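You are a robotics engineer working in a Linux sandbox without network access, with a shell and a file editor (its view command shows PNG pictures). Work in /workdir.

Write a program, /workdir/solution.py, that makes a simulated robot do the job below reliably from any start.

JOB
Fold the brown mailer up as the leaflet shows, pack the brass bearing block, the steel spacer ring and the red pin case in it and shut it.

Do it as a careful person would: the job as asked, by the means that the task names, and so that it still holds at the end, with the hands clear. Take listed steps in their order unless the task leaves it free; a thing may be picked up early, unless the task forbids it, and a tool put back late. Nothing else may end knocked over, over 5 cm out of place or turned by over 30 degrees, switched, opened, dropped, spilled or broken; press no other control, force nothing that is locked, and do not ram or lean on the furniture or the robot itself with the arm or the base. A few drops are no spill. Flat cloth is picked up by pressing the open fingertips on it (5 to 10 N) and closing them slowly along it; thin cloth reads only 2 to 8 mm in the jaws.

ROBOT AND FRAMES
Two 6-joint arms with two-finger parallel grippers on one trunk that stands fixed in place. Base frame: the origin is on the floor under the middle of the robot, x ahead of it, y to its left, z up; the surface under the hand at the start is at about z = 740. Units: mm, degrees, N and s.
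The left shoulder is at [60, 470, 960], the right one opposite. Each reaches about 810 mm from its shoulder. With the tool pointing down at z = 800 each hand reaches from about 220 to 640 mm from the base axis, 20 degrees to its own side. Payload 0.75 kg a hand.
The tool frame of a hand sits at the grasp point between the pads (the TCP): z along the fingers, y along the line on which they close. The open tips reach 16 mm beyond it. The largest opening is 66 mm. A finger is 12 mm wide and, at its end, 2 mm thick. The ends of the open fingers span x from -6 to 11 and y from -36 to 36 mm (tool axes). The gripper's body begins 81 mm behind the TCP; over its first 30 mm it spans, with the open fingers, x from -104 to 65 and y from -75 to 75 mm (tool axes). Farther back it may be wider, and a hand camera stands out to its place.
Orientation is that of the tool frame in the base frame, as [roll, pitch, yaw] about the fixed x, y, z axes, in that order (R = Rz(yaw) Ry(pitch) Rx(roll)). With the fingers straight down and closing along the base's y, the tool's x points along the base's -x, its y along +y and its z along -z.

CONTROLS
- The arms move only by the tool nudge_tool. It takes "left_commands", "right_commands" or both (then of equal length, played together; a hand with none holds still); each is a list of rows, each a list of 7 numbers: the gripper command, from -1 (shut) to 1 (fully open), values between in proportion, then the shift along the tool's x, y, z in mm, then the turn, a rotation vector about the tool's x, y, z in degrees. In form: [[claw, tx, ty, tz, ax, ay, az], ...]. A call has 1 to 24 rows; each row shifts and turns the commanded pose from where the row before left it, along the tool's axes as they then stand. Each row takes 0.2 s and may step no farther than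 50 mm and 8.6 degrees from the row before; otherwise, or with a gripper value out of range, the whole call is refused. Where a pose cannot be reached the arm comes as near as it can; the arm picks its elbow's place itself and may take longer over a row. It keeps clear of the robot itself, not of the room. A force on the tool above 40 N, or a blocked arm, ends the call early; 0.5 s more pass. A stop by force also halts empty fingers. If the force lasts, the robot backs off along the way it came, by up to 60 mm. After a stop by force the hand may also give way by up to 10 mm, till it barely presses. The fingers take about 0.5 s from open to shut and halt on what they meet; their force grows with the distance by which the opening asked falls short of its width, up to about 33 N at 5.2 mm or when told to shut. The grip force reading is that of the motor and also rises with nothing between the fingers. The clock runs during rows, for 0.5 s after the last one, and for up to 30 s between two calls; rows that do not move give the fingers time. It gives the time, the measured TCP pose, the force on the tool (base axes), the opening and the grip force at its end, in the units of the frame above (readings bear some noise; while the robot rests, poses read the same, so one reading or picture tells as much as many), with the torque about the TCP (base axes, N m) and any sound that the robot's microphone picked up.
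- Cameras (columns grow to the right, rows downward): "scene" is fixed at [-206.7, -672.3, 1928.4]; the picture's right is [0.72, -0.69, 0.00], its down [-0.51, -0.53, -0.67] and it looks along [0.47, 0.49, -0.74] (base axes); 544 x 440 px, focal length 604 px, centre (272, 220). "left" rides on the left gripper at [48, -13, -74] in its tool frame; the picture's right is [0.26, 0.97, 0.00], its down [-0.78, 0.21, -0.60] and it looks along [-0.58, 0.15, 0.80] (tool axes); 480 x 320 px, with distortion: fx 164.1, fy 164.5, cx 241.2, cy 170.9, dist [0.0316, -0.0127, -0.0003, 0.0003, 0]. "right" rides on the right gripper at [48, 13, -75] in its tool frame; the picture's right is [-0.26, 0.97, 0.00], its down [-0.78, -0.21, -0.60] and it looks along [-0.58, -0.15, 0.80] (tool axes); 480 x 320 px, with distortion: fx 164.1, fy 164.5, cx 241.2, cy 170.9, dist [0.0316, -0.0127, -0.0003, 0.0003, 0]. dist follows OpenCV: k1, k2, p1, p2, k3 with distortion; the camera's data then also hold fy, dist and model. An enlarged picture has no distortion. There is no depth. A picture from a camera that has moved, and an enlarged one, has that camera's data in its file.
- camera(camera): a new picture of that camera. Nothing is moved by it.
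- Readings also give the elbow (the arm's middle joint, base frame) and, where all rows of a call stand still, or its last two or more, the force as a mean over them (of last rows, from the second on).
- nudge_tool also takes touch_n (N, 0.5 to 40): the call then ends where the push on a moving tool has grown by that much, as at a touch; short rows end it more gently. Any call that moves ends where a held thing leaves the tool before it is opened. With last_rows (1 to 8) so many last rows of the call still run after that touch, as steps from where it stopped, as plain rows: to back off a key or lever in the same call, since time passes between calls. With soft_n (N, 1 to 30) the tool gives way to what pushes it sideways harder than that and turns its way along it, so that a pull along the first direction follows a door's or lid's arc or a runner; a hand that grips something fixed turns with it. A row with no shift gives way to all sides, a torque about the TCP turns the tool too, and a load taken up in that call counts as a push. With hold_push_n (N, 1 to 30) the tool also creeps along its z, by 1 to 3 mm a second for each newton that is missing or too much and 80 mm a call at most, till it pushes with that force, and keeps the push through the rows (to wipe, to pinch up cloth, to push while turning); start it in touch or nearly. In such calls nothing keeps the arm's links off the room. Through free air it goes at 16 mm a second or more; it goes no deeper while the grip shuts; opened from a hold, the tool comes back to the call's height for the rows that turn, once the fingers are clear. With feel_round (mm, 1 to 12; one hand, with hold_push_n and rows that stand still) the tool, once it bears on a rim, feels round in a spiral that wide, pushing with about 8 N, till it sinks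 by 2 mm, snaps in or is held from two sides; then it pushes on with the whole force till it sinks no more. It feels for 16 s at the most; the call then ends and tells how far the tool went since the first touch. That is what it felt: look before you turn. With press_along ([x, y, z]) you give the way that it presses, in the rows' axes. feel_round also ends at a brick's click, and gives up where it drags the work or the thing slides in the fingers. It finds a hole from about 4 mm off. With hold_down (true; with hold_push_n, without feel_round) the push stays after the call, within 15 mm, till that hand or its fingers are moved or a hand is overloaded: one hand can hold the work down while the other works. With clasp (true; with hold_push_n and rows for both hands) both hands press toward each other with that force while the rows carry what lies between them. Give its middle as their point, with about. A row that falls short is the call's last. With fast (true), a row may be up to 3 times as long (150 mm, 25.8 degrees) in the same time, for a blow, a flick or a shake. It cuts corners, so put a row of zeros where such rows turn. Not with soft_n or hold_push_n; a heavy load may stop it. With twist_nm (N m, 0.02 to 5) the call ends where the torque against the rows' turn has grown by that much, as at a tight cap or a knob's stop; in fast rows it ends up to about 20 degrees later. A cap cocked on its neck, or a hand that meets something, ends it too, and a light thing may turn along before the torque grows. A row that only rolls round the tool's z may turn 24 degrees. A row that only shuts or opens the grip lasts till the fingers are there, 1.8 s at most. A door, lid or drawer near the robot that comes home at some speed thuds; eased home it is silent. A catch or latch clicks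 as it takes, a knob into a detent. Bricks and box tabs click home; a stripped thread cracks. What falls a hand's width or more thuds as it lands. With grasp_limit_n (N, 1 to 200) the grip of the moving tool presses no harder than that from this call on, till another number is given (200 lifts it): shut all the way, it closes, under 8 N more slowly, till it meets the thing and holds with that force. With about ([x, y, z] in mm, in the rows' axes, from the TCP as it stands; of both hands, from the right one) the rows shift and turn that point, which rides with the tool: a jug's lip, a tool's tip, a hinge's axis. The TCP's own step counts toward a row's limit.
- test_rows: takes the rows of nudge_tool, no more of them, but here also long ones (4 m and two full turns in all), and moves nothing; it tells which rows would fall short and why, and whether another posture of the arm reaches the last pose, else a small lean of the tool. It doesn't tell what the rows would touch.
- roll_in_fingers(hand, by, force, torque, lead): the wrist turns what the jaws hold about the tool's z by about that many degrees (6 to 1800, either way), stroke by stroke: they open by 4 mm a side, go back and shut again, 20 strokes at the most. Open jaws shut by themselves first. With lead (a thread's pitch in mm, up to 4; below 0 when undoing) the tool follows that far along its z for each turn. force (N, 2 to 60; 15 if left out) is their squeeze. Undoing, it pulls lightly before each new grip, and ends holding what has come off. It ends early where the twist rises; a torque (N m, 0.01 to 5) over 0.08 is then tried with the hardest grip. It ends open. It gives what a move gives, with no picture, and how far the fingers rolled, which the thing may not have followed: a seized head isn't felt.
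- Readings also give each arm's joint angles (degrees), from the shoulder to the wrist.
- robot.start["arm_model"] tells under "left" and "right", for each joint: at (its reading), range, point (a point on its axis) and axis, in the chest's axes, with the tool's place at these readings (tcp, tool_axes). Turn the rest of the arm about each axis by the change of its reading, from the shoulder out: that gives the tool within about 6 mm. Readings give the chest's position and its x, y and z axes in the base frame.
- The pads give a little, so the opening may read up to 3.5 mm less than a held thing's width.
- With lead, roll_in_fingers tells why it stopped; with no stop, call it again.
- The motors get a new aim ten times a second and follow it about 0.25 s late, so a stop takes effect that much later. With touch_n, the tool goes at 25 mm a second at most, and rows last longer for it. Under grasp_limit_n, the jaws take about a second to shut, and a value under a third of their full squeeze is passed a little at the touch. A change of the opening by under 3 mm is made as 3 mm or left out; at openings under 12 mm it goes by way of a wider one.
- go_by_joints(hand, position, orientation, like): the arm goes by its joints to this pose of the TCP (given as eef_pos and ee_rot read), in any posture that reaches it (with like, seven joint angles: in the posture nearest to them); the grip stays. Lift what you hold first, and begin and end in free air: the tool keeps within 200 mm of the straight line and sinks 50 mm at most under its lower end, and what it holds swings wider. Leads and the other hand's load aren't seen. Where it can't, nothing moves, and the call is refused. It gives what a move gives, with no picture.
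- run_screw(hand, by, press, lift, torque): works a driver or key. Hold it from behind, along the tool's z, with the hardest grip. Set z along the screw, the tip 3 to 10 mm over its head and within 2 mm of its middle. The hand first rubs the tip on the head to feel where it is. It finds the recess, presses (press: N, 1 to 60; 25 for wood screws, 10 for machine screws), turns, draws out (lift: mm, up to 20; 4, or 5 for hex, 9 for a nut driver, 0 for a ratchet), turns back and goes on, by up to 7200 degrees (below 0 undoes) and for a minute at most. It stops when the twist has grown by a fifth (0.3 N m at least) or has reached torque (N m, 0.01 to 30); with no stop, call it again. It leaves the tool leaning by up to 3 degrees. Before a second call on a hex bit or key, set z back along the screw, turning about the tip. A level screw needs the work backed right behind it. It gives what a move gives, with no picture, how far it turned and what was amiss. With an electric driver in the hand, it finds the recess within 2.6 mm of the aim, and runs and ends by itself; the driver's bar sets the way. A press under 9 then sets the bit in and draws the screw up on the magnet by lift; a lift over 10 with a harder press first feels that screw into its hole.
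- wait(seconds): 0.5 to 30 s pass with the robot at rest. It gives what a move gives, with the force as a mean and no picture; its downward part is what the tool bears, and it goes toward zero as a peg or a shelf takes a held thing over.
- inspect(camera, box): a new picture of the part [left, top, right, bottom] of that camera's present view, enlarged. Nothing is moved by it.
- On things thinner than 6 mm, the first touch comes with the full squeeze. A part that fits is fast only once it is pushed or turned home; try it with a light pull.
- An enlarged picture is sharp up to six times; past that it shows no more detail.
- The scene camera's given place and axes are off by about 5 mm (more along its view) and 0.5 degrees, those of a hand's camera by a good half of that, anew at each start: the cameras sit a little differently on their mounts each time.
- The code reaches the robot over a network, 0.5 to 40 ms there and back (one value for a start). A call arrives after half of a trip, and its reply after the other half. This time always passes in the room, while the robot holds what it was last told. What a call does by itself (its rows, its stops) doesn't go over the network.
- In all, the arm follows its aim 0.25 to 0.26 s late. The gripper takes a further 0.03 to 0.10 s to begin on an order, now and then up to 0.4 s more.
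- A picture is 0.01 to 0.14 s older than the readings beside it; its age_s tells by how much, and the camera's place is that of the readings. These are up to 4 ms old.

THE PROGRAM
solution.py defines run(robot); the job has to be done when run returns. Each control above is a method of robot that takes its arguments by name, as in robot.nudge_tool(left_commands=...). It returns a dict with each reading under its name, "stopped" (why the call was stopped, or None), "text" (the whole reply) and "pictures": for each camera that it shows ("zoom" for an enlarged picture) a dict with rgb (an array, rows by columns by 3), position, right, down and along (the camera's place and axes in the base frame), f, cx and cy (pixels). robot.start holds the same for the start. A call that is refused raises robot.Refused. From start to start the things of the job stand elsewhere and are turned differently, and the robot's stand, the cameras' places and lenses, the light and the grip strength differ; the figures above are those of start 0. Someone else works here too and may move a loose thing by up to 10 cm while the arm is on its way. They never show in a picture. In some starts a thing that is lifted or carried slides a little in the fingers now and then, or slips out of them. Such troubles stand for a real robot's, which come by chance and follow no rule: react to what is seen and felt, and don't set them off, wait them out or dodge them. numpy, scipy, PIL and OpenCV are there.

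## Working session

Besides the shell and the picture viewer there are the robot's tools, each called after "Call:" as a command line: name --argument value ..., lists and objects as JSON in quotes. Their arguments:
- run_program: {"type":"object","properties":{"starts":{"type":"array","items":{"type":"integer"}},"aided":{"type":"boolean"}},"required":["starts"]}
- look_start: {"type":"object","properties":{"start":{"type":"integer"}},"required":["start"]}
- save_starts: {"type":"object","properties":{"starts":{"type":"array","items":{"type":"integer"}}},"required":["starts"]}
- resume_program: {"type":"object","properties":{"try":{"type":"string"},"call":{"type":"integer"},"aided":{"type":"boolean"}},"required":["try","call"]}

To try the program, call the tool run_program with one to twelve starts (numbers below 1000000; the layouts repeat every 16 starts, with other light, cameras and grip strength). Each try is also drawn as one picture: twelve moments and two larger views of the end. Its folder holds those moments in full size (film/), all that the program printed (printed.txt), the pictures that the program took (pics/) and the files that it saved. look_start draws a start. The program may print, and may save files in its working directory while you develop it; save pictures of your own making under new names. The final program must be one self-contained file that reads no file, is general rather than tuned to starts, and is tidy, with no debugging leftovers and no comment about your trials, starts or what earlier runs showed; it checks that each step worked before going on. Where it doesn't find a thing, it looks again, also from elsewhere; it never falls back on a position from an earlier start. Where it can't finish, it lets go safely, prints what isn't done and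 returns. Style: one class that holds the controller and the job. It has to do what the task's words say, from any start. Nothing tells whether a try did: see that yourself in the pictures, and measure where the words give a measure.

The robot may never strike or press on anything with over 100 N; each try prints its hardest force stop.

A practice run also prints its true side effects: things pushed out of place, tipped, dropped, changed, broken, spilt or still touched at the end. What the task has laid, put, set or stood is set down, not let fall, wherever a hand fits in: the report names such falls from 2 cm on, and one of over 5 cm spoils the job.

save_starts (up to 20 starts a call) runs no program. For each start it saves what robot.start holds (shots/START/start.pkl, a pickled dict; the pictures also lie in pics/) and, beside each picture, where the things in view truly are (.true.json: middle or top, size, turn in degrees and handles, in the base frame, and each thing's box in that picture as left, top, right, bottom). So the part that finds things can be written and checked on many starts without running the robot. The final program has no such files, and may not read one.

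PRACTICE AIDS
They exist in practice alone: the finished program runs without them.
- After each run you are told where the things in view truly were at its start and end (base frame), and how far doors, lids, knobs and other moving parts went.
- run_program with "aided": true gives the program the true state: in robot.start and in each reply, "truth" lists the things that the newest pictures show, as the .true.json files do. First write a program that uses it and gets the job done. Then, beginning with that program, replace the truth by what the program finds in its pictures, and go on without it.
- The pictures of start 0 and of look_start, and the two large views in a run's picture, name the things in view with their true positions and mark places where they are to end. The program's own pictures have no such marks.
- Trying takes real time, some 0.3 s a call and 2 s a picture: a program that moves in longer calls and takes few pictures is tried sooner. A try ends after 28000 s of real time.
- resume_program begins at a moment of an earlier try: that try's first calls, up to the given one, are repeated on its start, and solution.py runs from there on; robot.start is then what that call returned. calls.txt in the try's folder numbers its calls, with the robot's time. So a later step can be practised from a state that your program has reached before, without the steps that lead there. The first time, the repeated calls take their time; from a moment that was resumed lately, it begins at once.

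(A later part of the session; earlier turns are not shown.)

```bash
cd /workdir && cat src/c_see.py
```

```text
    # ---------------------------------------------------------------- vision

    def view(self, camera, zoom_on=None, half=300):
        """Take a picture, free of distortion; of the scene, enlarged round a point if one is given."""
        if zoom_on is None:
            shot = self.call("camera", camera=camera)["pictures"][camera]
        else:
            whole = self.overview
            ray = np.asarray(zoom_on) - whole["position"]
            scale = whole["f"] / (ray @ whole["along"])
            middle = np.array([whole["cx"] + scale * ray @ whole["right"], whole["cy"] + scale * ray @ whole["down"]])
            size = np.array(whole["rgb"].shape[1::-1], float)
            span = size / 2 * min(1, 2 * half * scale / size[1])
            middle = np.clip(middle, span, size - span)
            shot = self.call("inspect", camera=camera, box=[*(middle - span), *(middle + span)])["pictures"]["zoom"]
        return self.develop(camera, shot)

    def develop(self, camera, shot):
        """Work out a picture's colours against the table's: its warmth is 0 on the table and 1 on the card."""
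        lens = np.array([[shot["f"], 0, shot["cx"] - 0.5], [0, shot.get("fy") or shot["f"], shot["cy"] - 0.5], [0, 0, 1]])
        rgb = np.asarray(shot["rgb"], np.uint8)
        if shot.get("dist") is not None:
            rgb = cv2.undistort(rgb, lens, np.array(shot["dist"], float))
        light = np.log(cv2.GaussianBlur(rgb.astype(np.float32), (0, 0), 0.7) + 6)
        lit = light.max(2) > np.log(40)
        bluish = light[lit & ((light - self.cast[camera]) @ (1, 0, -1) < 0.17)]
        if len(bluish) > 0.05 * lit.size:
            self.cast[camera] = np.median(bluish - bluish[:, 1:2], 0) + np.median(bluish[:, 1])
        red, green, blue = np.moveaxis(light - self.cast[camera], 2, 0)
        warmth = (red - blue) / 0.8
        card = lit & (warmth > 0.77) & (warmth < 1.45)
        return {"camera": camera, "rgb": rgb, "lens": lens, "light": light, "warmth": warmth, "green": green - (red + blue) / 2,
                "shine": green, "vote": card.astype(np.float32) - (lit & (warmth < 0.22)),
                "given": frame(np.array([shot["right"], shot["down"], shot["along"]]).T, shot["position"]),
                "angles": self.read_angles(camera) if camera in HANDS else None}

    def eye(self, view, offset=None, mount=None):
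        """The true place of a picture's camera."""
        camera = view["camera"]
        pose = view["given"] @ nudge(self.mount[camera] if mount is None else mount)
        if camera in HANDS:
            true = view["angles"] + (self.offset[camera] if offset is None else offset)
            pose = self.chain(camera, true)[0] @ np.linalg.inv(self.chain(camera, view["angles"])[0]) @ pose
        return pose

    @staticmethod
    def project(view, eye, points):
        """Pixels and depths of points."""
        local = (points - eye[:3, 3]) @ eye[:3, :3] @ view["lens"].T
        return local[..., :2] / np.maximum(local[..., 2:], 1), local[..., 2]

    def panel_frames(self, shape):
        frames = {"floor": self.base_of(shape) @ frame(origin=CARD / 2 * Z)}
        for name in HINGES:
            parent, point, axis, _ = PANELS[name]
            frames[name] = frames[parent] @ turn(axis, shape[name], point)
        return frames

    def edges(self, shape):
        """The rims of both faces of all panels, and the rims' directions, in the base frame."""
        frames = np.array(list(self.panel_frames(shape).values()))[self.rim_panel, :3]
        middle = np.einsum("nij,nj->ni", frames[..., :3], self.rim) + frames[..., 3]
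        face = frames[..., 2] * (CARD / 2 - 0.2)
        return np.stack([middle + face, middle - face]), np.einsum("nij,nj->ni", frames[..., :3], self.rim_way)

    def silhouette(self, view, eye, rims):
        pixels, depth = self.project(view, eye, rims)
        mask = np.zeros(view["vote"].shape, np.uint8)
        pixels = np.round(pixels * 8).astype(np.int32)
        for k in range(len(PANELS)):
            seen = pixels[(depth > 20) & (self.rim_panel == k)]
            if len(seen) > 2:
                cv2.fillConvexPoly(mask, cv2.convexHull(seen), 1, cv2.LINE_8, 3)
        return mask

    def overlap(self, views, eyes, shape):
        """How well the mailer's silhouettes cover the card's colour and spare the table's."""
        rims = self.edges(shape)[0]
        return sum(float(view["vote"].ravel() @ self.silhouette(view, eye, rims).ravel()) for view, eye in zip(views, eyes))

    @staticmethod
    def climb(score, x, steps, rounds=4):
        """Raise a score by steps along each coordinate, halving them from round to round."""
        x, best = np.array(x, float), score(x)
        for level in range(rounds):
            for _ in range(8):
                before = best
                for k in np.flatnonzero(steps):
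                    for sign in (1, -1):
                        trial = x.copy()
                        trial[k] += sign * steps[k] / 2 ** level
                        value = score(trial)
                        if value > best:
                            x, best = trial, value
                            break
                if best == before:
                    break
        return x

    @staticmethod
    def find_steps(image, pixels, normals, width, inner, outer):
        """Where the image falls, from over inner to under outer, along normals near the pixels."""
        taps = np.arange(-width - 3, width + 3.01, 0.5)
        spots = pixels[:, None] + normals[:, None] * taps[:, None]
        values = map_coordinates(image, [spots[..., 1], spots[..., 0]], order=1, cval=np.nan)
        fall = np.nan_to_num(values[:, 4:-8] - values[:, 8:-4])
        fall *= (values[:, :-12] > inner) & (values[:, 12:] < outer)
        peak, rows = np.clip(fall.argmax(1), 1, fall.shape[1] - 2), np.arange(len(pixels))
        a, b, c = fall[rows, peak - 1], fall[rows, peak], fall[rows, peak + 1]
        shift = taps[6 + peak] + np.clip(0.25 * (a - c) / np.minimum(a - 2 * b + c, -1e-6), -0.3, 0.3) * (a * c > 0)
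        return (b > 0.2) & (b >= np.maximum(a, c)), pixels + normals * shift[:, None]

    def match(self, view, eye, shape, width):
        """Pair points of the mailer's silhouette with the card's edges in a picture."""
        rims, ways = self.edges(shape)
        mask = self.silhouette(view, eye, rims)
        pixels, depth = self.project(view, eye, rims)
        tangent = self.project(view, eye, rims[0] + ways)[0] - pixels[0]
        normals = unit(tangent[:, ::-1] * (1, -1) + 1e-9)
        inside = [map_coordinates(mask, (pixels.mean(0) + reach * normals).T[::-1], order=0, cval=2)
                  for sign in (1, -1) for reach in [sign * (2 + np.abs(((pixels[0] - pixels[1]) * normals).sum(1, keepdims=True)) / 2)]]
        index = np.flatnonzero((inside[0] + inside[1] == 1) & (depth.min(0) > 30))
        normals = normals[index] * np.where(inside[0][index], -1, 1)[:, None]
        face = (((pixels[1] - pixels[0])[index] * normals).sum(1) > 0).astype(int)
        found, spots = self.find_steps(view["warmth"], pixels[face, index], normals, width, 0.72, 0.3)
        return face[found], index[found], spots[found], normals[found]

    def refine(self, views, build, x, mean, spread, widths):
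        """Fit the numbers x, from which build makes the cameras' places and the mailer's shape, to the edges.

        Gives the numbers, their standard deviations and the count of edge points that fit.
        """
        for width in widths:
            eyes, shape = build(x)
            pairs = [self.match(view, eye, shape, width) for view, eye in zip(views, eyes)]

            def misses(x):
                eyes, shape = build(x)
                rims = self.edges(shape)[0]
                return np.concatenate([((self.project(view, eye, rims[face, index])[0] - spots) * normals).sum(1)
                                       for view, eye, (face, index, spots, normals) in zip(views, eyes, pairs)])

            for _ in range(3):
                miss = misses(x)
                slopes = np.array([misses(x + step) - miss for step in np.eye(len(x)) * 0.02]).T / 0.02
                weight = 0.5 / (1 + (miss / (width / 3.5)) ** 2) ** 2
                normal = slopes.T * weight @ slopes + np.diag(spread ** -2.0)
                x = x - np.linalg.solve(normal, slopes.T @ (weight * miss) + (x - mean) / spread ** 2)
        return x, np.sqrt(np.diag(np.linalg.inv(normal))), int((np.abs(miss) < 1).sum())

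    def plan(self, view, image, low, high, cell, height):
        """A map of what an image of a view shows in a level plane, and the cells' places."""
        grid = np.stack(np.meshgrid(*(np.arange(a, b, cell) for a, b in zip(low, high)), indexing="ij"), -1)
        pixels, depth = self.project(view, self.eye(view), np.dstack([grid, np.full(grid.shape[:2], TABLE + height)]))
        pixels[depth < 20] = -9
        return cv2.remap(image.astype(np.float32), pixels.astype(np.float32), None, cv2.INTER_LINEAR), grid

    def search_blank(self, view):
        """Where the flat blank lies in a picture of the whole table."""
        cell, reach = 4, 360
        plan, grid = self.plan(view, view["vote"], (-300, -900), (1200, 900), cell, 0)
        best = (0, None)
        for yaw in range(-180, 180, 4):
            stencil = np.zeros((2 * reach // cell,) * 2, np.uint8)
            for *_, outline in PANELS.values():
                corners = (np.array(outline) @ rotation(yaw * Z)[:2, :2].T + reach) / cell
                cv2.fillConvexPoly(stencil, np.round(corners[:, ::-1] * 8).astype(np.int32), 1, cv2.LINE_8, 3)
            _, score, _, (j, i) = cv2.minMaxLoc(cv2.matchTemplate(plan, stencil.astype(np.float32), cv2.TM_CCORR))
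            if score > max(best[0], 0.4 * stencil.sum()):
                best = (score, dict(zip(("x", "y", "yaw"), [*(grid[i, j] + float(reach)), float(yaw)])))
        return best[1]

    @staticmethod
    def item_votes(view, name):
        """1 where a picture shows an item's colour, -1 where it shows table or card."""
        warmth, green, shine = view["warmth"], view["green"], view["shine"]
        own = {BLOCK: (green > 0.16) & (warmth > 1.15), CASE: green < -0.13,
               RING: (np.abs(warmth - 0.37) < 0.13) & (np.abs(green) < 0.06) & (shine > -0.6)}[name]
        return np.where(own & (shine > -1.5), 1, -np.abs(view["vote"]))

    def search_item(self, view, name):
        """How well an item's shape and colour match a picture at best, from 0 to 1, and where."""
        length, width, height = ITEMS[name]
        cell, reach = 2.5, 60
        plan, grid = self.plan(view, self.item_votes(view, name), (100, -630), (900, 630), cell, height)
        cells = np.stack(np.meshgrid(*[np.arange(-reach, reach + 1, cell)] * 2, indexing="ij"), -1)
        best = (0, None)
        for yaw in (0,) if name == RING else range(0, 180, 10):
            along, across = np.abs(cells @ rotation(yaw * Z)[:2, :2]).transpose(2, 0, 1)
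            radius = np.hypot(along, across)
            out = radius - width / 2 if name == RING else np.maximum(along - length / 2, across - width / 2)
            hole = radius < {RING: 13, BLOCK: 8, CASE: 0}[name]
            parts = [(out < -1) & ~hole, (out > 3) & (out < 13)] + [radius < 8] * (name == RING)
            body, band, *bore = (cv2.matchTemplate(plan, np.float32(part / part.sum()), cv2.TM_CCORR) for part in parts)
            _, score, _, (j, i) = cv2.minMaxLoc(np.min([2 * body, (body - band) / 2, -2 * band] + [0.8 - hollow for hollow in bore], 0))
            if score > best[0]:
                best = (score, np.array([*(grid[i, j] + reach), yaw]))
        return best

    def fit_item(self, view, name, place):
        """Shift and turn an item till its silhouette covers its colour in a picture."""
        length, width, height = ITEMS[name]
        if name == RING:
            corners = [width / 2 * way(azimuth, 0) + height * Z for azimuth in range(0, 360, 15)]
        else:
            cut = 7 * (name == BLOCK)
            corners = [(sx * x, sy * y, z) for x, y in ((length / 2, width / 2 - cut), (length / 2 - cut, width / 2))
                       for sx in (1, -1) for sy in (1, -1) for z in (0, height)]
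        votes, eye = self.item_votes(view, name), self.eye(view)

        def score(place):
            pixels = self.project(view, eye, carry(frame(rotation(place[2] * Z), (*place[:2], TABLE)), corners))[0]
            mask = np.zeros(votes.shape, np.uint8)
            cv2.fillConvexPoly(mask, cv2.convexHull(np.round(pixels * 8).astype(np.int32)), 1, cv2.LINE_8, 3)
            return votes[mask > 0].sum()

        return self.climb(score, place, (3, 3, 4 * (name != RING)), 3)

    def spot(self, name, *views):
        """Update an item's place from the picture that shows it best; tells whether any does."""
        score, place, view = max(((*self.search_item(view, name), view) for view in views), key=lambda found: found[0])
        if score > 0.45:
            self.items[name] = self.fit_item(view, name, place)
        return score > 0.45

    def fit_mailer(self, views, **spreads):
        """Update the mailer's place and the named hinges from pictures; gives their standard deviations."""
        spreads = {"x": 12, "y": 12, "yaw": 4} | spreads
        names, eyes = list(spreads), [self.eye(view) for view in views]
        mean, spread = np.array([self.shape[name] for name in names], float), np.array(list(spreads.values()), float)

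        def build(x):
            return eyes, self.shape | dict(zip(names, x))

        def score(x):
            return self.overlap(views, *build(x)) - 8 * (((x - mean) / spread) ** 2).sum()

        x = self.climb(score, mean, np.r_[spread[:3], 0 * spread[3:]], 1)
        for k in range(3, len(x)):
            x = max([x] + [np.r_[x[:k], angle, x[k + 1:]] for angle in range(0, 100, 14)], key=score)
        x = self.climb(score, x, np.where(spread > 3, np.minimum(spread, 12), 0), 3)
        x, doubt, count = self.refine(views, build, x, mean, spread, (7, 4, 2.5))
        if count < 40:
            raise Trouble("the mailer is not to be seen")
        self.shape.update(zip(names, x.tolist()))
        return dict(zip(names, doubt))

    def calibrate(self, views):
        """Find the joints' offsets and the cameras' errors from pictures of the flat blank."""
        def build(x, views=views):
            offset, mount = dict(zip(HANDS, x[3:15].reshape(2, 6))), dict(zip(self.mount, x[15:].reshape(3, 6)))
            return ([self.eye(view, offset.get(view["camera"]), mount[view["camera"]]) for view in views],
                    self.shape | dict(zip(("x", "y", "yaw"), x)))

        spread = np.array([50, 50, 10] + [1, 0.5, 0.5, 2.5, 2, 4] * 2 + [4, 4, 4, 0.4, 0.4, 0.4] * 2 + [5, 5, 9, 0.5, 0.5, 0.5])
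        mean = np.r_[self.shape["x"], self.shape["y"], self.shape["yaw"], np.zeros(30)]
        x = mean
        for k, hand in enumerate(HANDS):
            own, steps = [view for view in views if view["camera"] == hand], np.zeros(33)
            steps[3 + 6 * k:9 + 6 * k], steps[15 + 6 * k:18 + 6 * k] = (1, 0, 0.5, 3, 2, 4), 5
            x = self.climb(lambda x: self.overlap(own, *build(x, own)) - 50 * (((x - mean) / spread) ** 2).sum(), x, steps, 2)
        x, _, count = self.refine(views, build, x, mean, spread, (14, 9, 5, 3, 2))
        if count < 60 * len(views):
            raise Trouble("the blank's outline does not fit the pictures")
        self.offset, self.mount = dict(zip(HANDS, x[3:15].reshape(2, 6))), dict(zip(self.mount, x[15:].reshape(3, 6)))
        self.shape.update(zip(("x", "y", "yaw"), x.tolist()))
        for hand in HANDS:
            self.tip[hand] = TIP + self.find_fingertips([view for view in views if view["camera"] == hand])
            self.goal[hand] = self.read_angles(hand) + self.offset[hand]
            self.aim[hand] = self.where(hand)

    def find_fingertips(self, views):
        """How far the open fingertips lie off their nominal place, as their hand's camera sees them."""
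        view, hand = views[0], views[0]["camera"]
        dark = -np.max([view["light"].max(2) for view in views], 0)
        eye = np.linalg.inv(self.chain(hand, view["angles"] + self.offset[hand])[0]) @ self.eye(view)
        points, outward = [], []
        for sign, outline in zip((SIDE[hand], -SIDE[hand]), FINGER_ENDS):
            rim, ways = along_outline(outline, 1, closed=False)
            points.append(rim * (1, sign, 1) + TIP[2] * Z)
            outward.append(np.cross(ways, Z) * (1, sign, 1))
        points, outward, shift = np.vstack(points), np.vstack(outward), self.mount[hand][:3] @ eye[:3, :3].T / 2
        for width in (12, 7, 4, 2):
            pixels = self.project(view, eye, points + shift)[0]
            tangent = self.project(view, eye, points + shift + np.cross(Z, outward))[0] - pixels
            normals = unit(tangent[:, ::-1] * (1, -1))
            normals *= np.sign((normals * (self.project(view, eye, points + shift + outward)[0] - pixels)).sum(1))[:, None]
            found, spots = self.find_steps(dark, pixels, normals, width, -np.log(60), -np.log(60))
            shift = least_squares(lambda s: np.r_[((self.project(view, eye, points + s)[0] - spots) * normals).sum(1)[found], s / 2],
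                                  shift, loss="soft_l1", f_scale=0.5).x
        return shift
```

```bash
cd /workdir && cat src/e_pack.py src/f_lid.py src/g_work.py
```

```text
    # --------------------------------------------------------------- packing

    def on_item(self, place, lean, tilt=0, height=0):
        """The pose that grips an item at a place; the wrist leans back along the item and tilts to its side."""
        x, y, yaw = place
        return (frame(rotation(yaw * Z), (x, y, TABLE + 5 + height)) @ turn(X, tilt) @ turn(Y, -lean)
                @ frame(np.diag([1.0, -1, -1])))

    def reaches(self, hand, *poses):
        """Whether the arm reaches poses with some room left in its joints."""
        try:
            found = np.array([self.posture(hand, pose) for pose in poses])
        except Trouble:
            return False
        low, high = self.arm[hand]["range"].T
        return np.minimum(found - low, high - found).min() > 5 and found[:, 4].min() > 15 and np.ptp(found, axis=0).max() < 60

    def choose_grip(self, hand, name):
        """The reachable way of gripping an item that is nearest to the one for packing: its turn, lean and tilt."""
        x, y, yaw = self.items[name]
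        turns = range(0, 360, 20) if name == RING else (0, 180)
        ways = [(spin, lean, tilt) for spin in turns for lean in (LEAN, 0, -16, 30, -30, 37, -37)
                for tilt in ((0,) if name == RING else (0, 10, -10, 20, -20))]
        for spin, lean, tilt in sorted(ways, key=lambda w: abs(w[1] - LEAN) / 2 + abs(w[1]) / 3 + 5 * abs(w[2]) - cos(yaw + w[0] + 50 * SIDE[hand])):
            if self.reaches(hand, *(self.on_item((x, y, yaw + spin), lean, tilt, height) for height in (0, HOVER))):
                return spin, lean, tilt
        raise Trouble(f"the {name} is out of reach")

    def find(self, name, hand=None):
        """Look for an item with a hand that is near it, then from more and more other places."""
        for rise in (0, 80) if hand else ():
            self.let_go(hand, height=rise)
            if self.spot(name, self.view(hand)):
                return
        self.retire(*HANDS)
        if self.spot(name, *self.table_views()) or self.spot(name, *self.overlook()):
            return
        for stance in (((450, 330, 1000), 90, 80, 90), ((340, 90, 1000), 120, 70, 60), ((330, 330, 980), 90, 75, 180)):
            for hand in HANDS:
                self.swing(hand, self.pose(hand, *stance, np.eye(4)))
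                found = self.spot(name, self.view(hand))
                self.swing(hand, self.standby(hand))
                if found:
                    return
        raise Trouble(f"the {name} is not to be seen")

    def nearest_hand(self, name):
        return "left" if self.items[name][1] > self.shape["y"] else "right"

    def pick(self, hand, name):
        """Take an item up, looking at it on the way down; gives the grip's lean and tilt."""
        def seen(plan):
            """The item's place, turned as the plan, if it still lies near that."""
            self.find(name, hand)
            x, y, yaw = self.items[name]
            place = np.array([x, y, plan[2] + (name != RING) * ((yaw - plan[2] + 90) % 180 - 90)])
            if np.abs(place - plan).max() < 22 and self.aim[hand][2, 3] < TABLE + HOVER + 20:
                return place

        for _ in range(6):
            spin, lean, tilt = self.choose_grip(hand, name)
            place = self.items[name] + (0, 0, spin)
            self.travel({hand: self.on_item(place, lean, tilt, HOVER + 50)}, {hand: 66})
            for height in (HOVER, 24):
                self.move({hand: self.on_item(place, lean, tilt, height)})
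                place = seen(place)
                if place is None:
                    break
            else:
                self.move({hand: self.on_item(place, lean, tilt, 22)})
                self.settle(hand, within=1.5)
                self.move({hand: self.on_item(place, lean, tilt, 0.6 * abs(tilt))}, mm=12)
                self.show('down', hand)
                if (self.where(hand) - self.aim[hand])[2, 3] < 7:
                    self.move({}, {hand: 0}, rest=3, grasp_limit_n=200)
                    if self.holds(hand):
                        self.load = name
                        self.move({hand: self.on_item(place, lean, tilt, 22)}, mm=16)
                        return lean, tilt
                    self.move({}, {hand: 66}, rest=1)
                self.let_go(hand, height=HOVER)
                self.find(name, hand)
            if self.aim[hand][2, 3] < TABLE + HOVER + 40:
                self.let_go(hand, height=50)
        raise Trouble(f"the {name} could not be picked up")

    def holds(self, hand):
        return self.now[hand + "_grip_width"] > 11

    def put(self, hand, place, lean, tilt, floor, opening, above):
        """Set the carried item down and leave it."""
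        self.move({hand: self.on_item(place, lean, tilt, floor + 12)}, mm=24)
        self.move({hand: self.on_item(place, lean, tilt, floor - 1 + 0.3 * abs(tilt))}, mm=6)
        self.show('set', hand)
        self.items[self.load], self.load = np.array(place, float), None
        self.move({}, {hand: opening}, rest=1)
        self.move({hand: self.on_item(place, lean, tilt, above)})

    def park(self, hand, lean, tilt):
        """Set the carried item down at the table's side, turned so that it can be packed from there."""
        name = self.load
        others = [self.items[other][:2] for other in ITEMS if other != name]
        spots = [np.array([x, SIDE[hand] * 435]) for x in (470, 380, 550, 320)]
        spot = max(spots, key=lambda spot: min(120, *(np.linalg.norm(spot - other) for other in others)))
        place = min(([*spot, flip - 40 * SIDE[hand]] for flip in (0, 180)),
                    key=lambda place: abs(self.posture(hand, self.on_item(place, lean, tilt, 22))[5] - self.goal[hand][5]))
        self.travel({hand: self.on_item(place, lean, tilt, 32)})
        self.put(hand, place, lean, tilt, 0, 66, HOVER)
        self.find(name, hand)
        self.let_go(hand, height=50)

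    def set_aside(self, name):
        """See to it that an item lies clear of the room which the folding needs."""
        hand = self.nearest_hand(name)
        if abs(self.items[name][1]) < 395:
            self.park(hand, *self.pick(hand, name))
            self.travel({hand: self.standby(hand)})
        if abs(self.items[name][1]) < 395:
            raise Trouble(f"the {name} is still in the way")

    def is_packed(self, name):
        return (np.abs(carry(np.linalg.inv(self.box), (*self.items[name][:2], 0))[:2]) < (62, 97)).all()

    def pack(self, name, x, y):
        """Put an item on the mailer's floor."""
        def over(x, y, height):
            return self.on_item([*carry(self.box, (x, y, 0))[:2], self.shape["yaw"]], LEAN, 0, height)

        if self.is_packed(name):
            return
        hand = self.nearest_hand(name)
        s = SIDE[hand]
        grip = self.pick(hand, name)
        if grip != (LEAN, 0):
            self.park(hand, *grip)
            self.pick(hand, name)
        self.move({hand: self.shifted(hand, s * Y * max(0, 340 - s * (self.aim[hand][1, 3] - self.shape["y"])))})
        self.travel({hand: over(x - 10, 330 * s, 30)})
        self.move({hand: [over(x - 14, 250 * s, 40), over(x - 14, 180 * s, 96), over(x - 14, y, 96), over(x, y, 96)]})
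        self.settle(hand, within=2)
        self.show('over', hand)
        self.put(hand, [*carry(self.box, (x, y, 0))[:2], self.shape["yaw"]], LEAN, 0, CARD, ITEMS[name][1] + 9, 100)
        self.move({}, {hand: 66}, rest=1)
        seen = self.spot(name, self.view(hand))
        self.move({hand: [over(x - 14, y, 110), over(x - 14, 300 * s, 110)]}, mm=42)
        self.retire(hand)
        if not seen:
            self.find(name)
        if not self.is_packed(name):
            raise Trouble(f"the {name} is not in the mailer")

    # -------------------------------------------------------------------- lid

    def on_tuck(self, hand, angle, y=72):
        """The pose in which a hand pinches the tuck from the side, with the tuck at an angle."""
        bent = folded("tuck", self.shape["back"], self.shape["lid"], angle)
        return self.pose(hand, (308, y, CARD / 2), 90, 0, -90, self.box @ bent)

    def bend_tuck(self, hand):
        """Crease the tuck, no farther than square: what is left of its spring will keep the lid shut."""
        self.reach({hand: self.on_tuck(hand, self.shape["tuck"], 180)}, 40)
        self.move({hand: self.on_tuck(hand, self.shape["tuck"])}, mm=24)
        self.move({}, {hand: 0}, rest=3, grasp_limit_n=200)
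        self.peek('scene'); self.show('pinch', hand)
        self.move({hand: [self.on_tuck(hand, angle) for angle in np.linspace(self.shape["tuck"], 108, 6)]}, rest=5)
        self.peek('scene'); self.show('bent', hand)
        self.move({hand: [self.on_tuck(hand, angle) for angle in (90, 70, 52)]})
        self.move({}, {hand: 40}, rest=1)
        self.move({hand: self.on_tuck(hand, 52, 180)})
        self.shape["tuck"] = 50
        self.look(lid=5, tuck=10)
        self.require("tuck", 30)

    def bend_wing(self, hand):
        """Crease a wing: pinch it from above and turn the hand about the crease."""
        def pinch(angle, back=0):
            bent = folded(hand + " wing", self.shape["back"], self.shape["lid"], angle)
            return self.pose(hand, (226, 144, CARD / 2), 35, 0, 90, self.box @ bent) @ frame(origin=-back * Z)

        start = self.shape[hand + " wing"]
        self.reach({hand: pinch(start, 55)}, 36)
        self.move({hand: pinch(start)}, mm=20)
        self.move({}, {hand: 0}, rest=3, grasp_limit_n=200)
        self.peek('scene'); self.show('pinch', hand)
        self.move({hand: [pinch(angle) for angle in np.linspace(start, 110, 8)]}, degrees=5, rest=10)
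        self.peek('scene'); self.show('bent', hand)
        self.move({hand: [pinch(angle) for angle in (95, 75, 56)]}, degrees=5)
        self.move({}, {hand: 30}, rest=1)
        self.move({hand: pinch(56, 60)})
        self.shape[hand + " wing"] = 55
        self.look(lid=4, **{hand + " wing": 10})
        self.require(hand + " wing", 35)

    def enter_wings(self):
        """Push both wings past square with one finger of each hand, and lower the lid with the other till they are inside."""
        def pose(hand, lid, x, y, z, tilt, opening):
            rear = self.pose(hand, (x, y, z), 80, -tilt, -90, self.box @ folded("lid", self.shape["back"], lid))
            return rear @ frame(origin=opening / 2 * np.sign(rear[:3, 1] @ self.box[:3, :3] @ (-1, 0, -1)) * Y)

        def follow(*steps):
            self.move({hand: [pose(hand, *step) for step in steps] for hand in HANDS},
                      dict.fromkeys(HANDS, [step[-1] for step in steps]), mm=11)

        lid = self.shape["lid"]
        self.reach({hand: pose(hand, lid, 232, 194, -37, 0, 60) for hand in HANDS}, 60)
        follow((lid, 232, 147, -39, 0, 60), (lid, 232, 124, -25, 0, 60), (lid, 232, 99, -15, 0, 58), (lid, 232, 78, -2, 0, 43))
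        self.peek('scene'); self.show('wings', *HANDS)
        follow(*[(angle, 232, 78, 0, 0, 42) for angle in np.linspace(lid, 48, 5)[1:]])
        self.peek('scene'); self.show('down', *HANDS)
        follow((51, 238, 78, 0, 20, 42), (55, 244, 80, 0, 38, 42), (63, 244, 80, 0, 38, 42), (71, 244, 80, 0, 38, 42))
        self.peek('scene'); self.show('down', *HANDS)
        self.snap()
        self.call("wait", seconds=4)
        follow((55, 244, 80, 0, 38, 42), (40, 244, 84, 0, 38, 42), (35, 244, 150, -40, 38, 42))
        self.shape.update({"lid": 38, "left wing": 88, "right wing": 88})
        self.look(lid=16, tuck=8, **{hand + " wing": 6 for hand in HANDS})
        self.require("lid", 30)
        for hand in HANDS:
            self.require(hand + " wing", 78)

    def shut_lid(self):
        """With one hand bearing on a side wall, let the other steer the tuck behind the front wall and press the lid home."""
        def fingers(point, finger, elevation, opening):
            pose = self.pose("left", point, 180, elevation, -90)
            return pose @ frame(origin=finger * opening / 2 * np.sign(pose[2, 1]) * Y)

        def on_tuck(lid, tuck, radius, elevation, opening):
            return fingers(carry(folded("tuck", 90, lid, tuck), (268.8 + radius, 25, -1)), 1, elevation, opening)

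        def on_top(lid, off=1):
            return fingers(carry(folded("lid", 90, lid), (240, 25, -off)), -1, 62, 66)

        def on_wall(z, y=103):
            return self.pose("right", (-58, y, z), 96, 30, 90)

        lid = self.shape["lid"]
        self.reach({"right": on_wall(100, 140), "left": frame(origin=20 * Z) @ on_tuck(lid, 25, 48, 62, 66)}, 66)
        self.move({"right": [on_wall(100), on_wall(79)]}, {"right": 0}, mm=12)
        self.move({"right": on_wall(75)}, pushes={"right": -11 * Z})
        self.peek('scene'); self.show('hold', 'right')
        for steps in ([(lid, 30, 48, 64, 66), ((lid + 44) / 2, 55, 48, 68, 66), (44, 75, 48, 70, 66)], [(45, 95, 48, 68, 66), (46, 114, 48, 64, 56)],
                      [(53, 114, 46, 57, 50), (60, 113, 43, 50, 48), (68, 111, 36, 46, 46)]):
            self.move({"left": [on_tuck(*step) for step in steps]}, {"left": [step[4] for step in steps]}, mm=7)
            self.peek('scene'); self.show('tuck', 'left')
            self.snap(150)
        self.move({"right": [on_wall(78), on_wall(100, 140)]})
        self.move({"left": [on_top(lid) for lid in (68, 76, 83, 90)]}, {"left": 66}, mm=8)
        self.peek('scene'); self.show('90', 'left')
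        self.move({"left": on_top(91)}, pushes={"left": -5 * Z})
        self.peek('scene'); self.show('press', 'left')
        self.call("wait", seconds=10)
        self.move({"left": [on_top(90), on_top(90, 70)]})
        self.shape.update(lid=88, tuck=92)
        self.look(lid=30)
        self.require("lid", 85)

    # -------------------------------------------------------------- whole job

    def centre_blank(self):
        for _ in range(4):
            self.look()
            if max(abs(self.shape["x"] - 285), abs(self.shape["y"]) / 2, 2 * abs(self.shape["yaw"])) < 9:
                return
            self.slide(285, 0, 0)
        raise Trouble("the blank does not slide into place")

    def back_off(self):
        """Let go of everything and take the hands away."""
        self.load = None
        for hand in HANDS:
            self.accept(hand)
        self.move({}, {hand: min(66, self.now[hand + "_grip_width"] + 25) for hand in HANDS}, rest=2, grasp_limit_n=200)
        for hand in HANDS:
            if np.linalg.norm((self.aim[hand] - self.standby(hand))[:3, 3]) > 30:
                self.withdraw(hand, 90)
        self.adrift.update(HANDS)
        self.retire(*HANDS)

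    def steps(self):
        """The job's steps in their order: what each does, its method and that method's arguments."""
        return ([("find the things", self.survey)]
                + [(f"set the {name} aside", self.set_aside, name) for name in ITEMS]
                + [("centre the blank", self.centre_blank), ("raise the back wall", self.raise_back),
                   ("raise the front wall", self.raise_front)]
                + [(f"fold the {hand} ears in", self.fold_ears, hand) for hand in HANDS[::-1]]
                + [(f"fold the {hand} side wall", self.fold_side, hand) for hand in HANDS]
                + [("seat the side walls", self.seat_sides)]
                + [(f"pack the {name}", self.pack, name, *place) for name, place in PLACES.items()]
                + [("bend the tuck", self.bend_tuck, "left")]
                + [(f"bend the {hand} wing", self.bend_wing, hand) for hand in HANDS]
                + [("put the wings in", self.enter_wings), ("shut the lid", self.shut_lid)])
```

```bash
cd /workdir && cat src/wrap.py build.py ed.py sm.sh last.sh; ls dev; cat dev/all.py; cat sheet.py
```

```text
import pickle, sys, traceback
np.set_printoptions(precision=1,suppress=True,linewidth=250)
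_LOG=open('log.txt','w') if not REPLICA else sys.stdout
def print(*a):
    _LOG.write(' '.join(str(x) for x in a)+'\n'); _LOG.flush()
TRUE={'front wall':'front','back wall':'back','lid':'lid','tuck flap':'tuck'}
SHORT={'front':'F','back':'B','lid':'lid','tuck':'tk'}
for _s in HANDS:
    for _n,_m,_k in (('outer wall','outer','O'),('wall top','top','T'),('inner wall','inner','I'),('front ear','front ear','fe'),('back ear','back ear','be'),('lid wing','wing','w')):
        TRUE[_s+' '+_n]=_s+' '+_m; SHORT[_s+' '+_m]=_s[0]+_k
class Dev(Packer):
    VERB=1; clicks=0
    def __init__(s,robot):
        key=(round(robot.start.get('time',-1),1),)+tuple(np.round(robot.start.get('left_eef_pos',[0])))
        s.marks={}; s.views=[]
        if STATES:
            k=min(STATES,key=lambda k:np.abs(np.array(k[1:])-key[1:]).sum()+abs(k[0]-key[0])); s.__dict__.update(pickle.loads(STATES[k])); s.robot=robot; s.now=robot.start
            s.overview['rgb']=np.zeros(s.overview['rgb'],np.uint8)
            if 'push' not in s.__dict__: s.push={h:np.zeros(3) for h in HANDS}; s.strain={h:np.zeros(6) for h in HANDS}
        else:
            s.n=0; s.true={}; s.things={}; s.tch={}; s.tilt=0; s.miss=0; s.stage='start'; super().__init__(robot); s.note(robot.start)
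    def note(s,r):
        for k,v in r.get('touched',{}).items():
            if '_fing' not in k[0] or k[1].startswith(('left_','right_')):
                if s.__dict__.setdefault('hits',{}).get(k,-9)<s.n-4: print('   HIT',s.n,s.caller(),k,round(v,1))
                s.hits[k]=s.n
            else: s.tch[k]=max(v,s.tch.get(k,0))
        for t in r.get('truth') or []:
            n=t['name']
            if n=='brown mailer': s.true.update(x=t['centre'][0],y=t['centre'][1],yaw=(t['yaw']+90+180)%360-180); s.tilt=t['tilt']; s.lift=t['centre'][2]-741.4
            elif n.startswith('brown mailer ') and 'now' in t: s.true[TRUE[n[13:]]]=t['now']
            elif 'centre' in t:
                o=s.things.get(n); s.things[n]=t
                if o and n!=s.__dict__.get('load') and np.linalg.norm(np.subtract(o['centre'],t['centre']))>(12 if n in ITEMS else 2) and s.VERB: print('   MOVED',s.n,n[:5],o['centre'],t['centre'],t['yaw'],t['tilt'])
        if r.get('stopped'): print('STOPPED',r['stopped'][:150])
        if s.VERB>2 and 'left_eef_pos' in r: print('TEXT',{k:v for k,v in r.items() if not k.startswith(('left_','right_','truth','pictures','chest','text'))},r['text'][:r['text'].find('left_eef_pos')][:600])
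        for k in r:
            if not k.startswith(('left_','right_','truth','pictures','chest','text','time','stopped','touched','arm_model','taken')) and 'times;' not in k and 'joints allow' not in k and 'stops so' not in k: print('   NOTE',s.n,k,str(r[k])[:150])
    def caller(s): return '>'.join(f'{f.name}:{f.lineno}' for f in traceback.extract_stack()[:-3] if f.name not in ('<module>','run','runsim','experiment','move','call','note'))
    def note_miss(s,hand,miss): s.miss=max(s.miss,miss)
    def call(s,c,**a):
        r=super().call(c,**a); s.n+=1; s.note(r); return r
    def mark(s,name):
        s.call('wait',seconds=.5); s.stage=name
        if REPLICA: print('MARK',name,s.n); return
        d={k:v for k,v in s.__dict__.items() if k not in ('robot','marks','now','views')}; d['overview']=dict(d['overview'],rgb=d['overview']['rgb'].shape)
        s.marks[name]=(s.n,(round(s.now['time'],1),)+tuple(float(v) for v in np.round(s.now['left_eef_pos'])),pickle.dumps(d)); pickle.dump(s.marks,open('marks.pkl','wb')); print('MARK',name,s.n,'t',s.now['time'])
    def fmt(s,d,every=False):
        old=s.__dict__.setdefault('shown',{}); ks=[k for k in HINGES if abs(d.get(k,0)-(0 if every else old.get(k,0)))>1.5]; old.update({k:d.get(k,0) for k in ks})
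        return ' '.join(f'{SHORT[k]}{d[k]:.0f}' for k in ks)
    def show(s,tag,*hands):
        o=f'{s.n:3d} {tag:9s}'; B=np.linalg.inv(s.box)
        for h in hands:
            p=carry(B,s.where(h)[:3,3]); o+=f" {h[0]}{p.round().astype(int)} e{p-carry(B,s.aim[h][:3,3])} f{np.round(B[:3,:3]@s.now[h+'_contact_force']).astype(int)} g{s.now[h+'_grip_width']:.0f}".replace('  ',' ').replace('[ ','[')
            if s.VERB>1: o+=f" q{s.read_angles(h).round().astype(int)}".replace('  ',' ').replace('  ',' ').replace('[ ','[')
        if 'x' in s.true:
            c=carry(B,[s.true['x'],s.true['y'],0]); o+=f" box({c[0]:.0f},{c[1]:.0f},{s.true['yaw']-s.shape['yaw']:.0f})"+(f' tilt{s.tilt:.0f}' if s.tilt>1.5 else '')+' '+s.fmt(s.true,tag=='all')
        if s.miss>1: o+=f' MISS{s.miss:.0f}'
        if s.tch and s.VERB>1: o+='\n        '+' '.join(f"{k[0][0]}{k[0][k[0].find('_'):]}>{k[1]}:{v:.1f}" for k,v in s.tch.items())
        s.tch={}; s.miss=0; print(o)
    def snap(s,half=200,at=(0,0,40)):
        if not REPLICA: s.view('scene',carry(s.box,at),half)
    def peek(s,*cams):
        if not REPLICA:
            for c in cams: s.call('camera',camera=c)
    def fit_mailer(s,views,**k):
        d=super().fit_mailer(views,**k)
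        print(f'{s.n:3d} fit',' '.join(f"{SHORT.get(n,n)} {s.shape[n]:.0f}({s.shape[n]-s.true.get(n,np.nan):+.0f}~{d[n]:.0f})" for n in d)); return d
    def true_item(s,n): t=s.things[n]; return np.array([*t['centre'][:2],t['yaw']],float)
    def keep(s,view,tag):
        s.kept=s.__dict__.get('kept',0)+1
        pickle.dump(dict(tag=tag,camera=view['camera'],lens=view['lens'],rgb=view['rgb'],eye=s.eye(view),cast=s.cast[view['camera']],things=s.things,true=s.true),open(f'view{s.n:03d}.pkl','wb'))
    def spot(s,name,*views):
        if REPLICA: s.items[name]=s.true_item(name); return True
        r=super().spot(name,*views); t=s.things.get(name)
        if not r:
            for v in views[-1:]: s.keep(v,name)
        if t and (not r or np.abs((s.items[name]-s.true_item(name))[:2]).max()>9 or t['tilt']>5): print('   spot',s.n,name[:5],r,s.items.get(name),t['centre'],t['yaw'],t['tilt'])
        return r
    def chain_steps(s,last=99,tries=2):
        s.done=s.__dict__.get('done',0)
        for k,(what,step,*a) in enumerate(s.steps()):
            if k<s.done or k>last: continue
            if REPLICA and k==0: continue
            for t in range(tries):
                try: step(*a); break
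                except (Trouble,s.robot.Refused) as e:
                    print('TROUBLE',k,what,':',str(e)[:140],'@',[f'{f.name}:{f.lineno}' for f in traceback.extract_tb(e.__traceback__)][1:4]); s.peek('scene'); s.show('all',*HANDS); s.snap()
                    if t==tries-1: return
                    s.back_off()
                    if a and a[0] in ITEMS: s.find(a[0])
                    if k: s.glance(*HANDS,**{h:10 for h in HINGES if 'inner' not in h and (s.shape[h]>3 or h in ('front','back'))})
            s.done=k+1; s.mark(str(k))
        s.peek('scene'); s.show('all'); print('ALL DONE',*[(n[:5],carry(np.linalg.inv(s.box),s.things[n]['centre']).round().tolist(),s.things[n]['tilt']) for n in ITEMS])
    if REPLICA:
        def survey(s):
            s.shape.update(s.true); s.items={n:s.true_item(n) for n in ITEMS}
            for h in HANDS: s.swing(h,s.standby(h))
        def view(s,*a): pass
        def glance(s,*a,**k): s.shape.update(s.true); return {n:.1 for n in s.shape}
        def look(s,*a,**k):
            s.retire(*HANDS); s.shape.update(s.true); return {n:.1 for n in s.shape}
def run(robot):
    b=Dev(robot)
    try: experiment(b)
    except Exception: print(traceback.format_exc()[-900:])
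    print('time',b.now['time'])
    return b if REPLICA else None
import sys,pickle,glob
PARTS=sorted(glob.glob('src/[a-y]_*.py'))
def source(exp,states=None,replica=False):
    return ''.join(open(p).read() for p in PARTS)+f'\nSTATES={states!r}\nREPLICA={replica}\n'+open('src/wrap.py').read()+open(exp).read()
if __name__=='__main__':
    st={}
    for a in sys.argv[2:]:
        r,m=a.split(':')
        for d in sorted(glob.glob(f'runs/{r}*')):
            M=pickle.load(open(d+'/marks.pkl','rb'))
            if m in M: n,k,blob=M[m]; st[k]=blob; print(d[5:],'call',n)
    open('solution.py','w').write(source(sys.argv[1],st or None))
def sub(p,a,b,n=1):
    s=open(p).read(); assert s.count(a)>=1,(p,a); open(p,'w').write(s.replace(a,b) if n==0 else s.replace(a,b,n))
def between(p,a,b,new):
    s=open(p).read(); i=s.index(a); j=s.index(b,i) if b else len(s); open(p,'w').write(s[:i]+new+s[j:])
A,B,C,D,P,L,G,W=('src/'+n for n in 'a_head.py b_arm.py c_see.py d_job.py e_pack.py f_lid.py g_work.py wrap.py'.split())
n=${1:-$(ls runs | sort | tail -1 | cut -c1-3)}
for d in runs/${n}_*; do echo "== $d last $(grep MARK $d/log.txt | tail -1)"; grep -E 'TROUBLE|STOPPED|MOVED|spot|ALL DONE|Error|reach' $d/log.txt | cut -c1-${2:-210}; done
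n=$(ls runs | sort | tail -1 | cut -c1-3)
for d in runs/${n}_*; do echo "== $d"; cat $d/log.txt $d/printed.txt | cut -c1-240 | tail -${3:-200}; done
python3 sheet.py pics/a.png ${1:-3} $(for d in runs/${n}_*; do ls $d/pics/*.png | grep -v /000_ | tail -${2:-9}; done) 2>/dev/null
all.py
base.py
e1.py
e2.py
x1.py
x2.py
x3.py
x4.py
x5.py
def experiment(b): b.chain_steps()
import sys
from PIL import Image
out=sys.argv[1]; cols=int(sys.argv[2]); fs=sys.argv[3:]
ims=[Image.open(f).convert('RGB') for f in fs]
W=max(i.size[0] for i in ims);H=max(i.size[1] for i in ims)
rows=(len(ims)+cols-1)//cols
S=Image.new('RGB',(W*cols,H*rows))
for k,i in enumerate(ims): S.paste(i,((k%cols)*W,(k//cols)*H))
S.save(out)
```

```bash
cd /workdir && cat runs/051_start4/log.txt | cut -c1-200 | sed -n 1,400p | awk 'NR>28' | head -150
```

```text
188 fit x 475(+2~0) y -14(-2~0) yaw 3(-0~0) F 2(-1~1) B 76(-0~0) lw 10(+1~2)
196 fit x 477(+2~0) y -12(-2~0) yaw 3(-0~0)
202 edge      l[-103  16  8] e[1.4 1. 1.1] f[-14  1 -2] g66 r[-12 -40  6] e[-2.5 0.4 -0.9] f[11 1 19] g0 box(1,0,-2) 
203 pried     l[-90 18 42] e[0.9 3.4 -6.7] f[-12  0 -3] g66 r[-12 -41  5] e[-2.1 -0.6 -1.3] f[10 3 20] g0 box(3,-1,-3) F32
214 fit x 483(+2~0) y -11(-3~0) yaw -0(-0~0) F 10(+0~0)
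215 scoop     l[-101  28  27] e[-3.9 -1.9 -0.7] f[-5 9 4] g66 r[24 -91  4] e[-1.9 2.8 -1.5] f[1 2 17] g0 box(-2,3,0) F13
216 148       l[7 27 53] e[-1.5 -2.5 6. ] f[-12 13  8] g66 r[26 -92  3] e[-0.6 1.7 -1.9] f[3 2 18] g0 box(4,3,-3) F136 lfe-2 rfe-2
225 fit x 488(+1~0) y -11(-2~0) yaw -3(-0~0) F 83(+1~0) B 73(-1~0)
MARK 6 226 t 314.4
234 clamp     l[-73 54 53] e[-2.1 1.6 -1.8] f[-3 3 14] g3 box(-1,1,0) F83 B73
236 fit x 451(+2~0) y -2(-3~0) yaw -1(-1~0) F 85(+2~1)
242 front ear r[-35 -74 14] e[2.2 -2.1 -0.6] f[-6 -6 4] g0 box(-1,3,1) rfe138
249 back ear  r[35 -77 22] e[-0.5 0.3 0. ] f[-8 -6 4] g0 box(-1,3,1) B70 rfe81 rbe134
259 fit x 451(+1~0) y -1(-2~0) yaw -0(-0~0) F 84(+2~1) B 70(-0~0) rfe 85(+4~6) rbe 79(+0~1)
MARK 7 260 t 384.8
268 clamp     r[-72 -52 54] e[-0.5 0.4 -1.6] f[1 4 12] g2 box(-1,4,0) rbe79
270 fit x 451(+2~0) y 1(-3~0) yaw 0(+0~0) F 83(+0~1)
276 front ear l[-35 74 18] e[2.8 1.7 1.6] f[-7 6 4] g0 box(-2,2,-0) lfe136
283 back ear  l[35 77 24] e[-1.3 -0.7 0.5] f[-8 5 5] g0 box(-2,2,-0) lfe80 lbe133
293 fit x 451(+2~0) y 0(-3~0) yaw 0(+0~0) F 85(+2~0) B 70(-0~0) lfe 84(+4~6) lbe 80(+2~1)
MARK 8 294 t 453.4
302 clamp     r[-63 -54 54] e[1.1 -1.6 -1.4] f[2 3 12] g2 box(1,4,0) F91 lbe78
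304 fit x 452(+1~0) y 1(-3~0) yaw -0(-0~0)
309 edge      l[-18 230  7] e[2.2 5.6 0.2] f[-5 12 1] g66 r[-66 -56 54] e[0.6 -2.4 -1.8] f[-5 -10 10] g2 box(-2,2,0) 
311 pried     l[-27 183 96] e[-7.2 -13.  1. ] f[0 0 -6] g66 r[-65 -55 54] e[1. -1.2 -1.7] f[2 -1 11] g2 box(-1,3,-1) lT4 lI-2
315 fit x 452(+1~0) y 1(-3~0) yaw -1(+0~0) lO 2(+2~1) lT -0(-5~2)
316 scoop     l[-11 209 30] e[3.3 4.4 -1.2] f[-6 2 3] g66 box(1,-4,-2) lT10 lI3
317 up        l[-14 71 145] e[0.3 1.3 0.5] f[-6 6 2] g66 box(2,-4,-2) lfe90 lbe89 lO88 lT15 lI6
321 fit x 455(+1~0) y -4(-1~0) yaw -4(-1~0) lO 47(+2~1) lT 8(-0~1)
324 flat      l[-5 114 86] e[4. 2.7 7.5] f[-7 9 7] g66 box(-1,1,1) lbe97 lO90 lT45 lI24
331 fit x 456(+2~0) y -8(-4~0) yaw -3(-0~0) B 69(-1~1) F 93(+3~1)
338 lid       r[62 -79 150] e[-1.4 0.5 0.8] f[8 4 3] g2 box(-6,0,-1) B87 lid4 lbe90
340 rolled    l[-12 99 37] e[-1.1 -7.6 7.1] f[-5 6 5] g28 box(-6,0,-1) F86 lT97 lI66
342 squeezed  l[-11 96 38] e[-0.7 -11.8 10.6] f[-6 8 8] g11 box(-1,-7,1) lT69 lI111
344 back      l[-11 97 38] e[-0.9 -6.9 10.5] f[6 -10  0] g9 box(-3,-5,-1) lT60 lI119
   NOTE 345 heard click, click
346 sheared   l[-12 101 36] e[-1.7 -12.3  9.1] f[-7 10 15] g16 box(-4,-5,0) lT80 lI100
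359 fit x 454(+2~0) y -15(-3~0) yaw -3(-0~0) F 90(+2~0) B 89(+1~0) lO 90(+0~0)
MARK 9 360 t 559.0
368 fit x 453(+1~0) y -12(-3~0) yaw -3(-0~0)
374 edge      l[-12 105 39] e[0. -0.3 -0.1] f[3 4 13] g9 r[-19 -228  6] e[1.4 -4.4 -0.9] f[-3 -14  0] g66 box(-1,3,0) F88 lid1
376 pried     l[-12 105 39] e[0. -0.3 -0.1] f[0 6 12] g9 r[-25 -183  97] e[-4.7 12.6 2.6] f[0 -1 -6] g66 box(-1,3,0) rT4
380 fit x 453(+1~0) y -12(-3~0) yaw -3(-0~0) rO 0(+0~1) rT 4(-0~2)
381 scoop     r[-14 -206  31] e[-0.4 -0.9 -0.4] f[-6 -2 4] g66 box(-0,4,0) rO2 rT9 rI5
382 up        r[-12 -72 145] e[2.2 -2.4 0.4] f[-7 -6 2] g66 box(-0,4,1) rfe90 rO90 rT14 rI8
386 fit x 454(+1~0) y -10(-2~0) yaw -2(-0~0) rO 45(-45~1) rT 11(+3~1)
389 flat      r[-4 -113  82] e[5.2 -1.6 3.6] f[-5 -8 3] g66 box(-1,2,0) rbe90 rT64 rI15
391 rolled    r[-10 -102  34] e[0.7 4.5 5.1] f[-5 -7 5] g28 box(-1,2,0) rT98 rI64
393 squeezed  r[-9 -102  37] e[1.1 6.4 10.3] f[-10 -13 10] g21 box(-1,3,0) rfe92 rbe92 rT76 rI93
395 back      r[-8 -103  36] e[1.8 0.9 8.9] f[3 6 2] g9 box(-0,4,0) rfe90 rbe90 rT64 rI116
   NOTE 396 heard click, click
397 sheared   r[-8 -108  33] e[1.6 5.1 6.3] f[-7 -12 14] g18 box(-0,5,0) rT81 rI100
410 fit x 457(+2~0) y -9(-2~0) yaw -3(+0~0) F 91(+2~0) B 89(+0~0) rO 89(-0~0)
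MARK 10 411 t 632.0
417 seat      l[-12 99 75] e[-2.4 -0.9 -1.2] f[6 -3 19] g0 r[-9 -99 77] e[0.9 1.5 1. ] f[4 5 16] g0 box(-2,2,-0) B89 lT87 lI93 rT84 rI95
424 fit x 456(+1~0) y -10(-3~0) yaw -3(+0~0) F 92(+3~0) B 89(-0~0) lid 1(+1~1)
MARK 11 425 t 649.6
435 down      l[73 455  6] e[-0.5 1.7 0.7] f[2 0 3] g66 box(-2,2,-0) 
442 over      l[-21  7 102] e[1.3 0.1 1.2] f[-11 14 -2] g49 box(-2,2,-0) 
444 set       l[-20  9  8] e[1.6 1.9 0.9] f[0 -1 1] g49 box(-3,2,-0) 
MARK 12 453 t 692.2
465 down      l[-58 408  5] e[1.2 -0. -0.2] f[-5 3 3] g66 box(-4,2,-0) 
474 over      l[6 57 99] e[1.2 2.9 -1.8] f[-7 9 -1] g17 box(-4,2,-0) 
476 set       l[4 58 7] e[-1.  4.5 -0.3] f[-4 4 4] g17 box(-4,2,-0) 
   spot 480 red p False [464.2  44.2  -3. ] [464.0, 55.0, 752.0] -3.0 0
MARK 13 492 t 734.4
504 down      r[41 -426  5] e[1.1 -0.9 0.2] f[-2 1 4] g66 box(-4,3,-0) 
513 over      r[5 -45 101] e[0.1 0.1 0.4] f[10 13 -5] g34 box(-4,3,-0) 
515 set       r[3 -44 10] e[-1.8 1.  2.9] f[-1 -2 6] g34 box(-4,3,-0) 
MARK 14 524 t 781.2
531 pinch     l[65 70 245] e[-2.1 -1.6 2.5] f[-5 2 3] g2 box(-4,3,-0) 
   MOVED 532 red p [464.0, 55.0, 752.0] [476.0, 53.0, 752.0] -3.0 0
534 bent      l[25 69 191] e[-5. -2.6 -0.7] f[-9 4 2] g2 box(7,2,-1) F89 lid6 tk101
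543 fit x 465(+1~0) y -10(-3~0) yaw -4(+0~0) lid 4(+3~0) tk 53(+5~4)
MARK 15 544 t 810.9
550 pinch     l[55 142 164] e[-1.8 -1.7 3.6] f[-5 3 2] g2 box(-1,3,-0) lid2 tk48
553 bent      l[20 81 164] e[-0.4 0.  5.4] f[-6 11 1] g2 box(-1,3,1) lw109
562 fit x 466(+2~0) y -10(-3~0) yaw -4(-1~0) lid 4(+3~0) lw 56(+0~1)
MARK 16 563 t 834.9
569 pinch     r[65 -143 164] e[1.6 1. 3.1] f[-11 -6  0] g2 box(-1,3,1) lw56
572 bent      r[22 -82 162] e[2.3 -0.9 3.1] f[-4 -10  2] g2 box(0,3,1) rw110
581 fit x 467(+1~0) y -9(-2~0) yaw -4(-1~0) lid 4(+3~0) rw 57(+1~1)
MARK 17 582 t 859.9
588 wings     l[49 83 169] e[3.5 5.5 3.4] f[4 2 -3] g43 r[52 -83 170] e[6.7 -5.2 3.7] f[-8 -5 3] g43 box(-1,2,1) lw113 rw116
590 down      l[-11 80 128] e[2. 2.4 4.5] f[2 2 5] g43 r[-8 -80 128] e[4.6 -2.2 4.9] f[3 -1 4] g43 box(-1,2,1) lid41
   MOVED 591 red p [477.0, 54.0, 752.0] [465.0, 56.0, 752.0] -3.0 0
592 down      l[-37 92 103] e[0.2 -0.6 5.5] f[9 -4 -3] g43 r[-35 -92 104] e[2.4 0.8 6.3] f[7 3 -2] g43 box(-13,3,-0) lid62 lw89 rw89
601 fit x 455(+1~0) y -8(-2~0) yaw -4(+0~0) lid 45(+4~0) tk 44(-4~1) lw 89(+1~3) rw 88(+0~5)
MARK 18 602 t 892.1
608 hold      r[-59 -103  78] e[-0.8 0.5 3. ] f[-1 -1 20] g0 box(-1,2,-0) B91 lid42
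610 tuck      l[-39 24 161] e[-3.3 -0.8 2.9] f[-9 12 1] g66 box(-2,1,-0) tk71 rT94 rI86
613 tuck      l[-25 24 135] e[-5.3 -1.4 2.5] f[-1 0 5] g56 box(-2,1,-0) lid45 tk106
616 tuck      l[-44 21 106] e[-4.3 -3.7 2.6] f[2 -3 4] g46 box(-2,1,-0) lid63 tk104
   MOVED 618 steel [437.0, 6.0, 751.0] [431.0, -36.0, 760.0] -23.0 6
620 90        l[-63 23 68] e[-0.6 -2.4 6. ] f[2 -3 5] g66 box(-4,-45,1) tilt6 lid88 tk92 rT90 rI90
622 press     l[-66 24 61] e[-3.1 -0.9 0.9] f[0 3 9] g66 box(-4,-45,1) tilt6 lid91 tk89
   MOVED 625 steel [430.0, -39.0, 761.0] [497.0, -206.0, 783.0] -16.0 38
   MOVED 626 steel [497.0, -206.0, 783.0] [451.0, -199.0, 751.0] 33.0 0
630 fit x 501(-1~0) y -228(-4~0) yaw 42(-6~1) lid 91(+1~1)
MARK 19 631 t 932.7
632 all       box(3,2,6) F89 B91 lid90 tk89 lfe90 lbe90 lw88 lO90 lT86 lI94 rfe90 rbe90 rw104 rO89 rT76 rI90
ALL DONE ('steel', [-18.0, 55.0, 11.0], 0) ('brass', [84.0, 164.0, 11.0], 0) ('red p', [162.0, 234.0, 12.0], 0)
time 932.7
```

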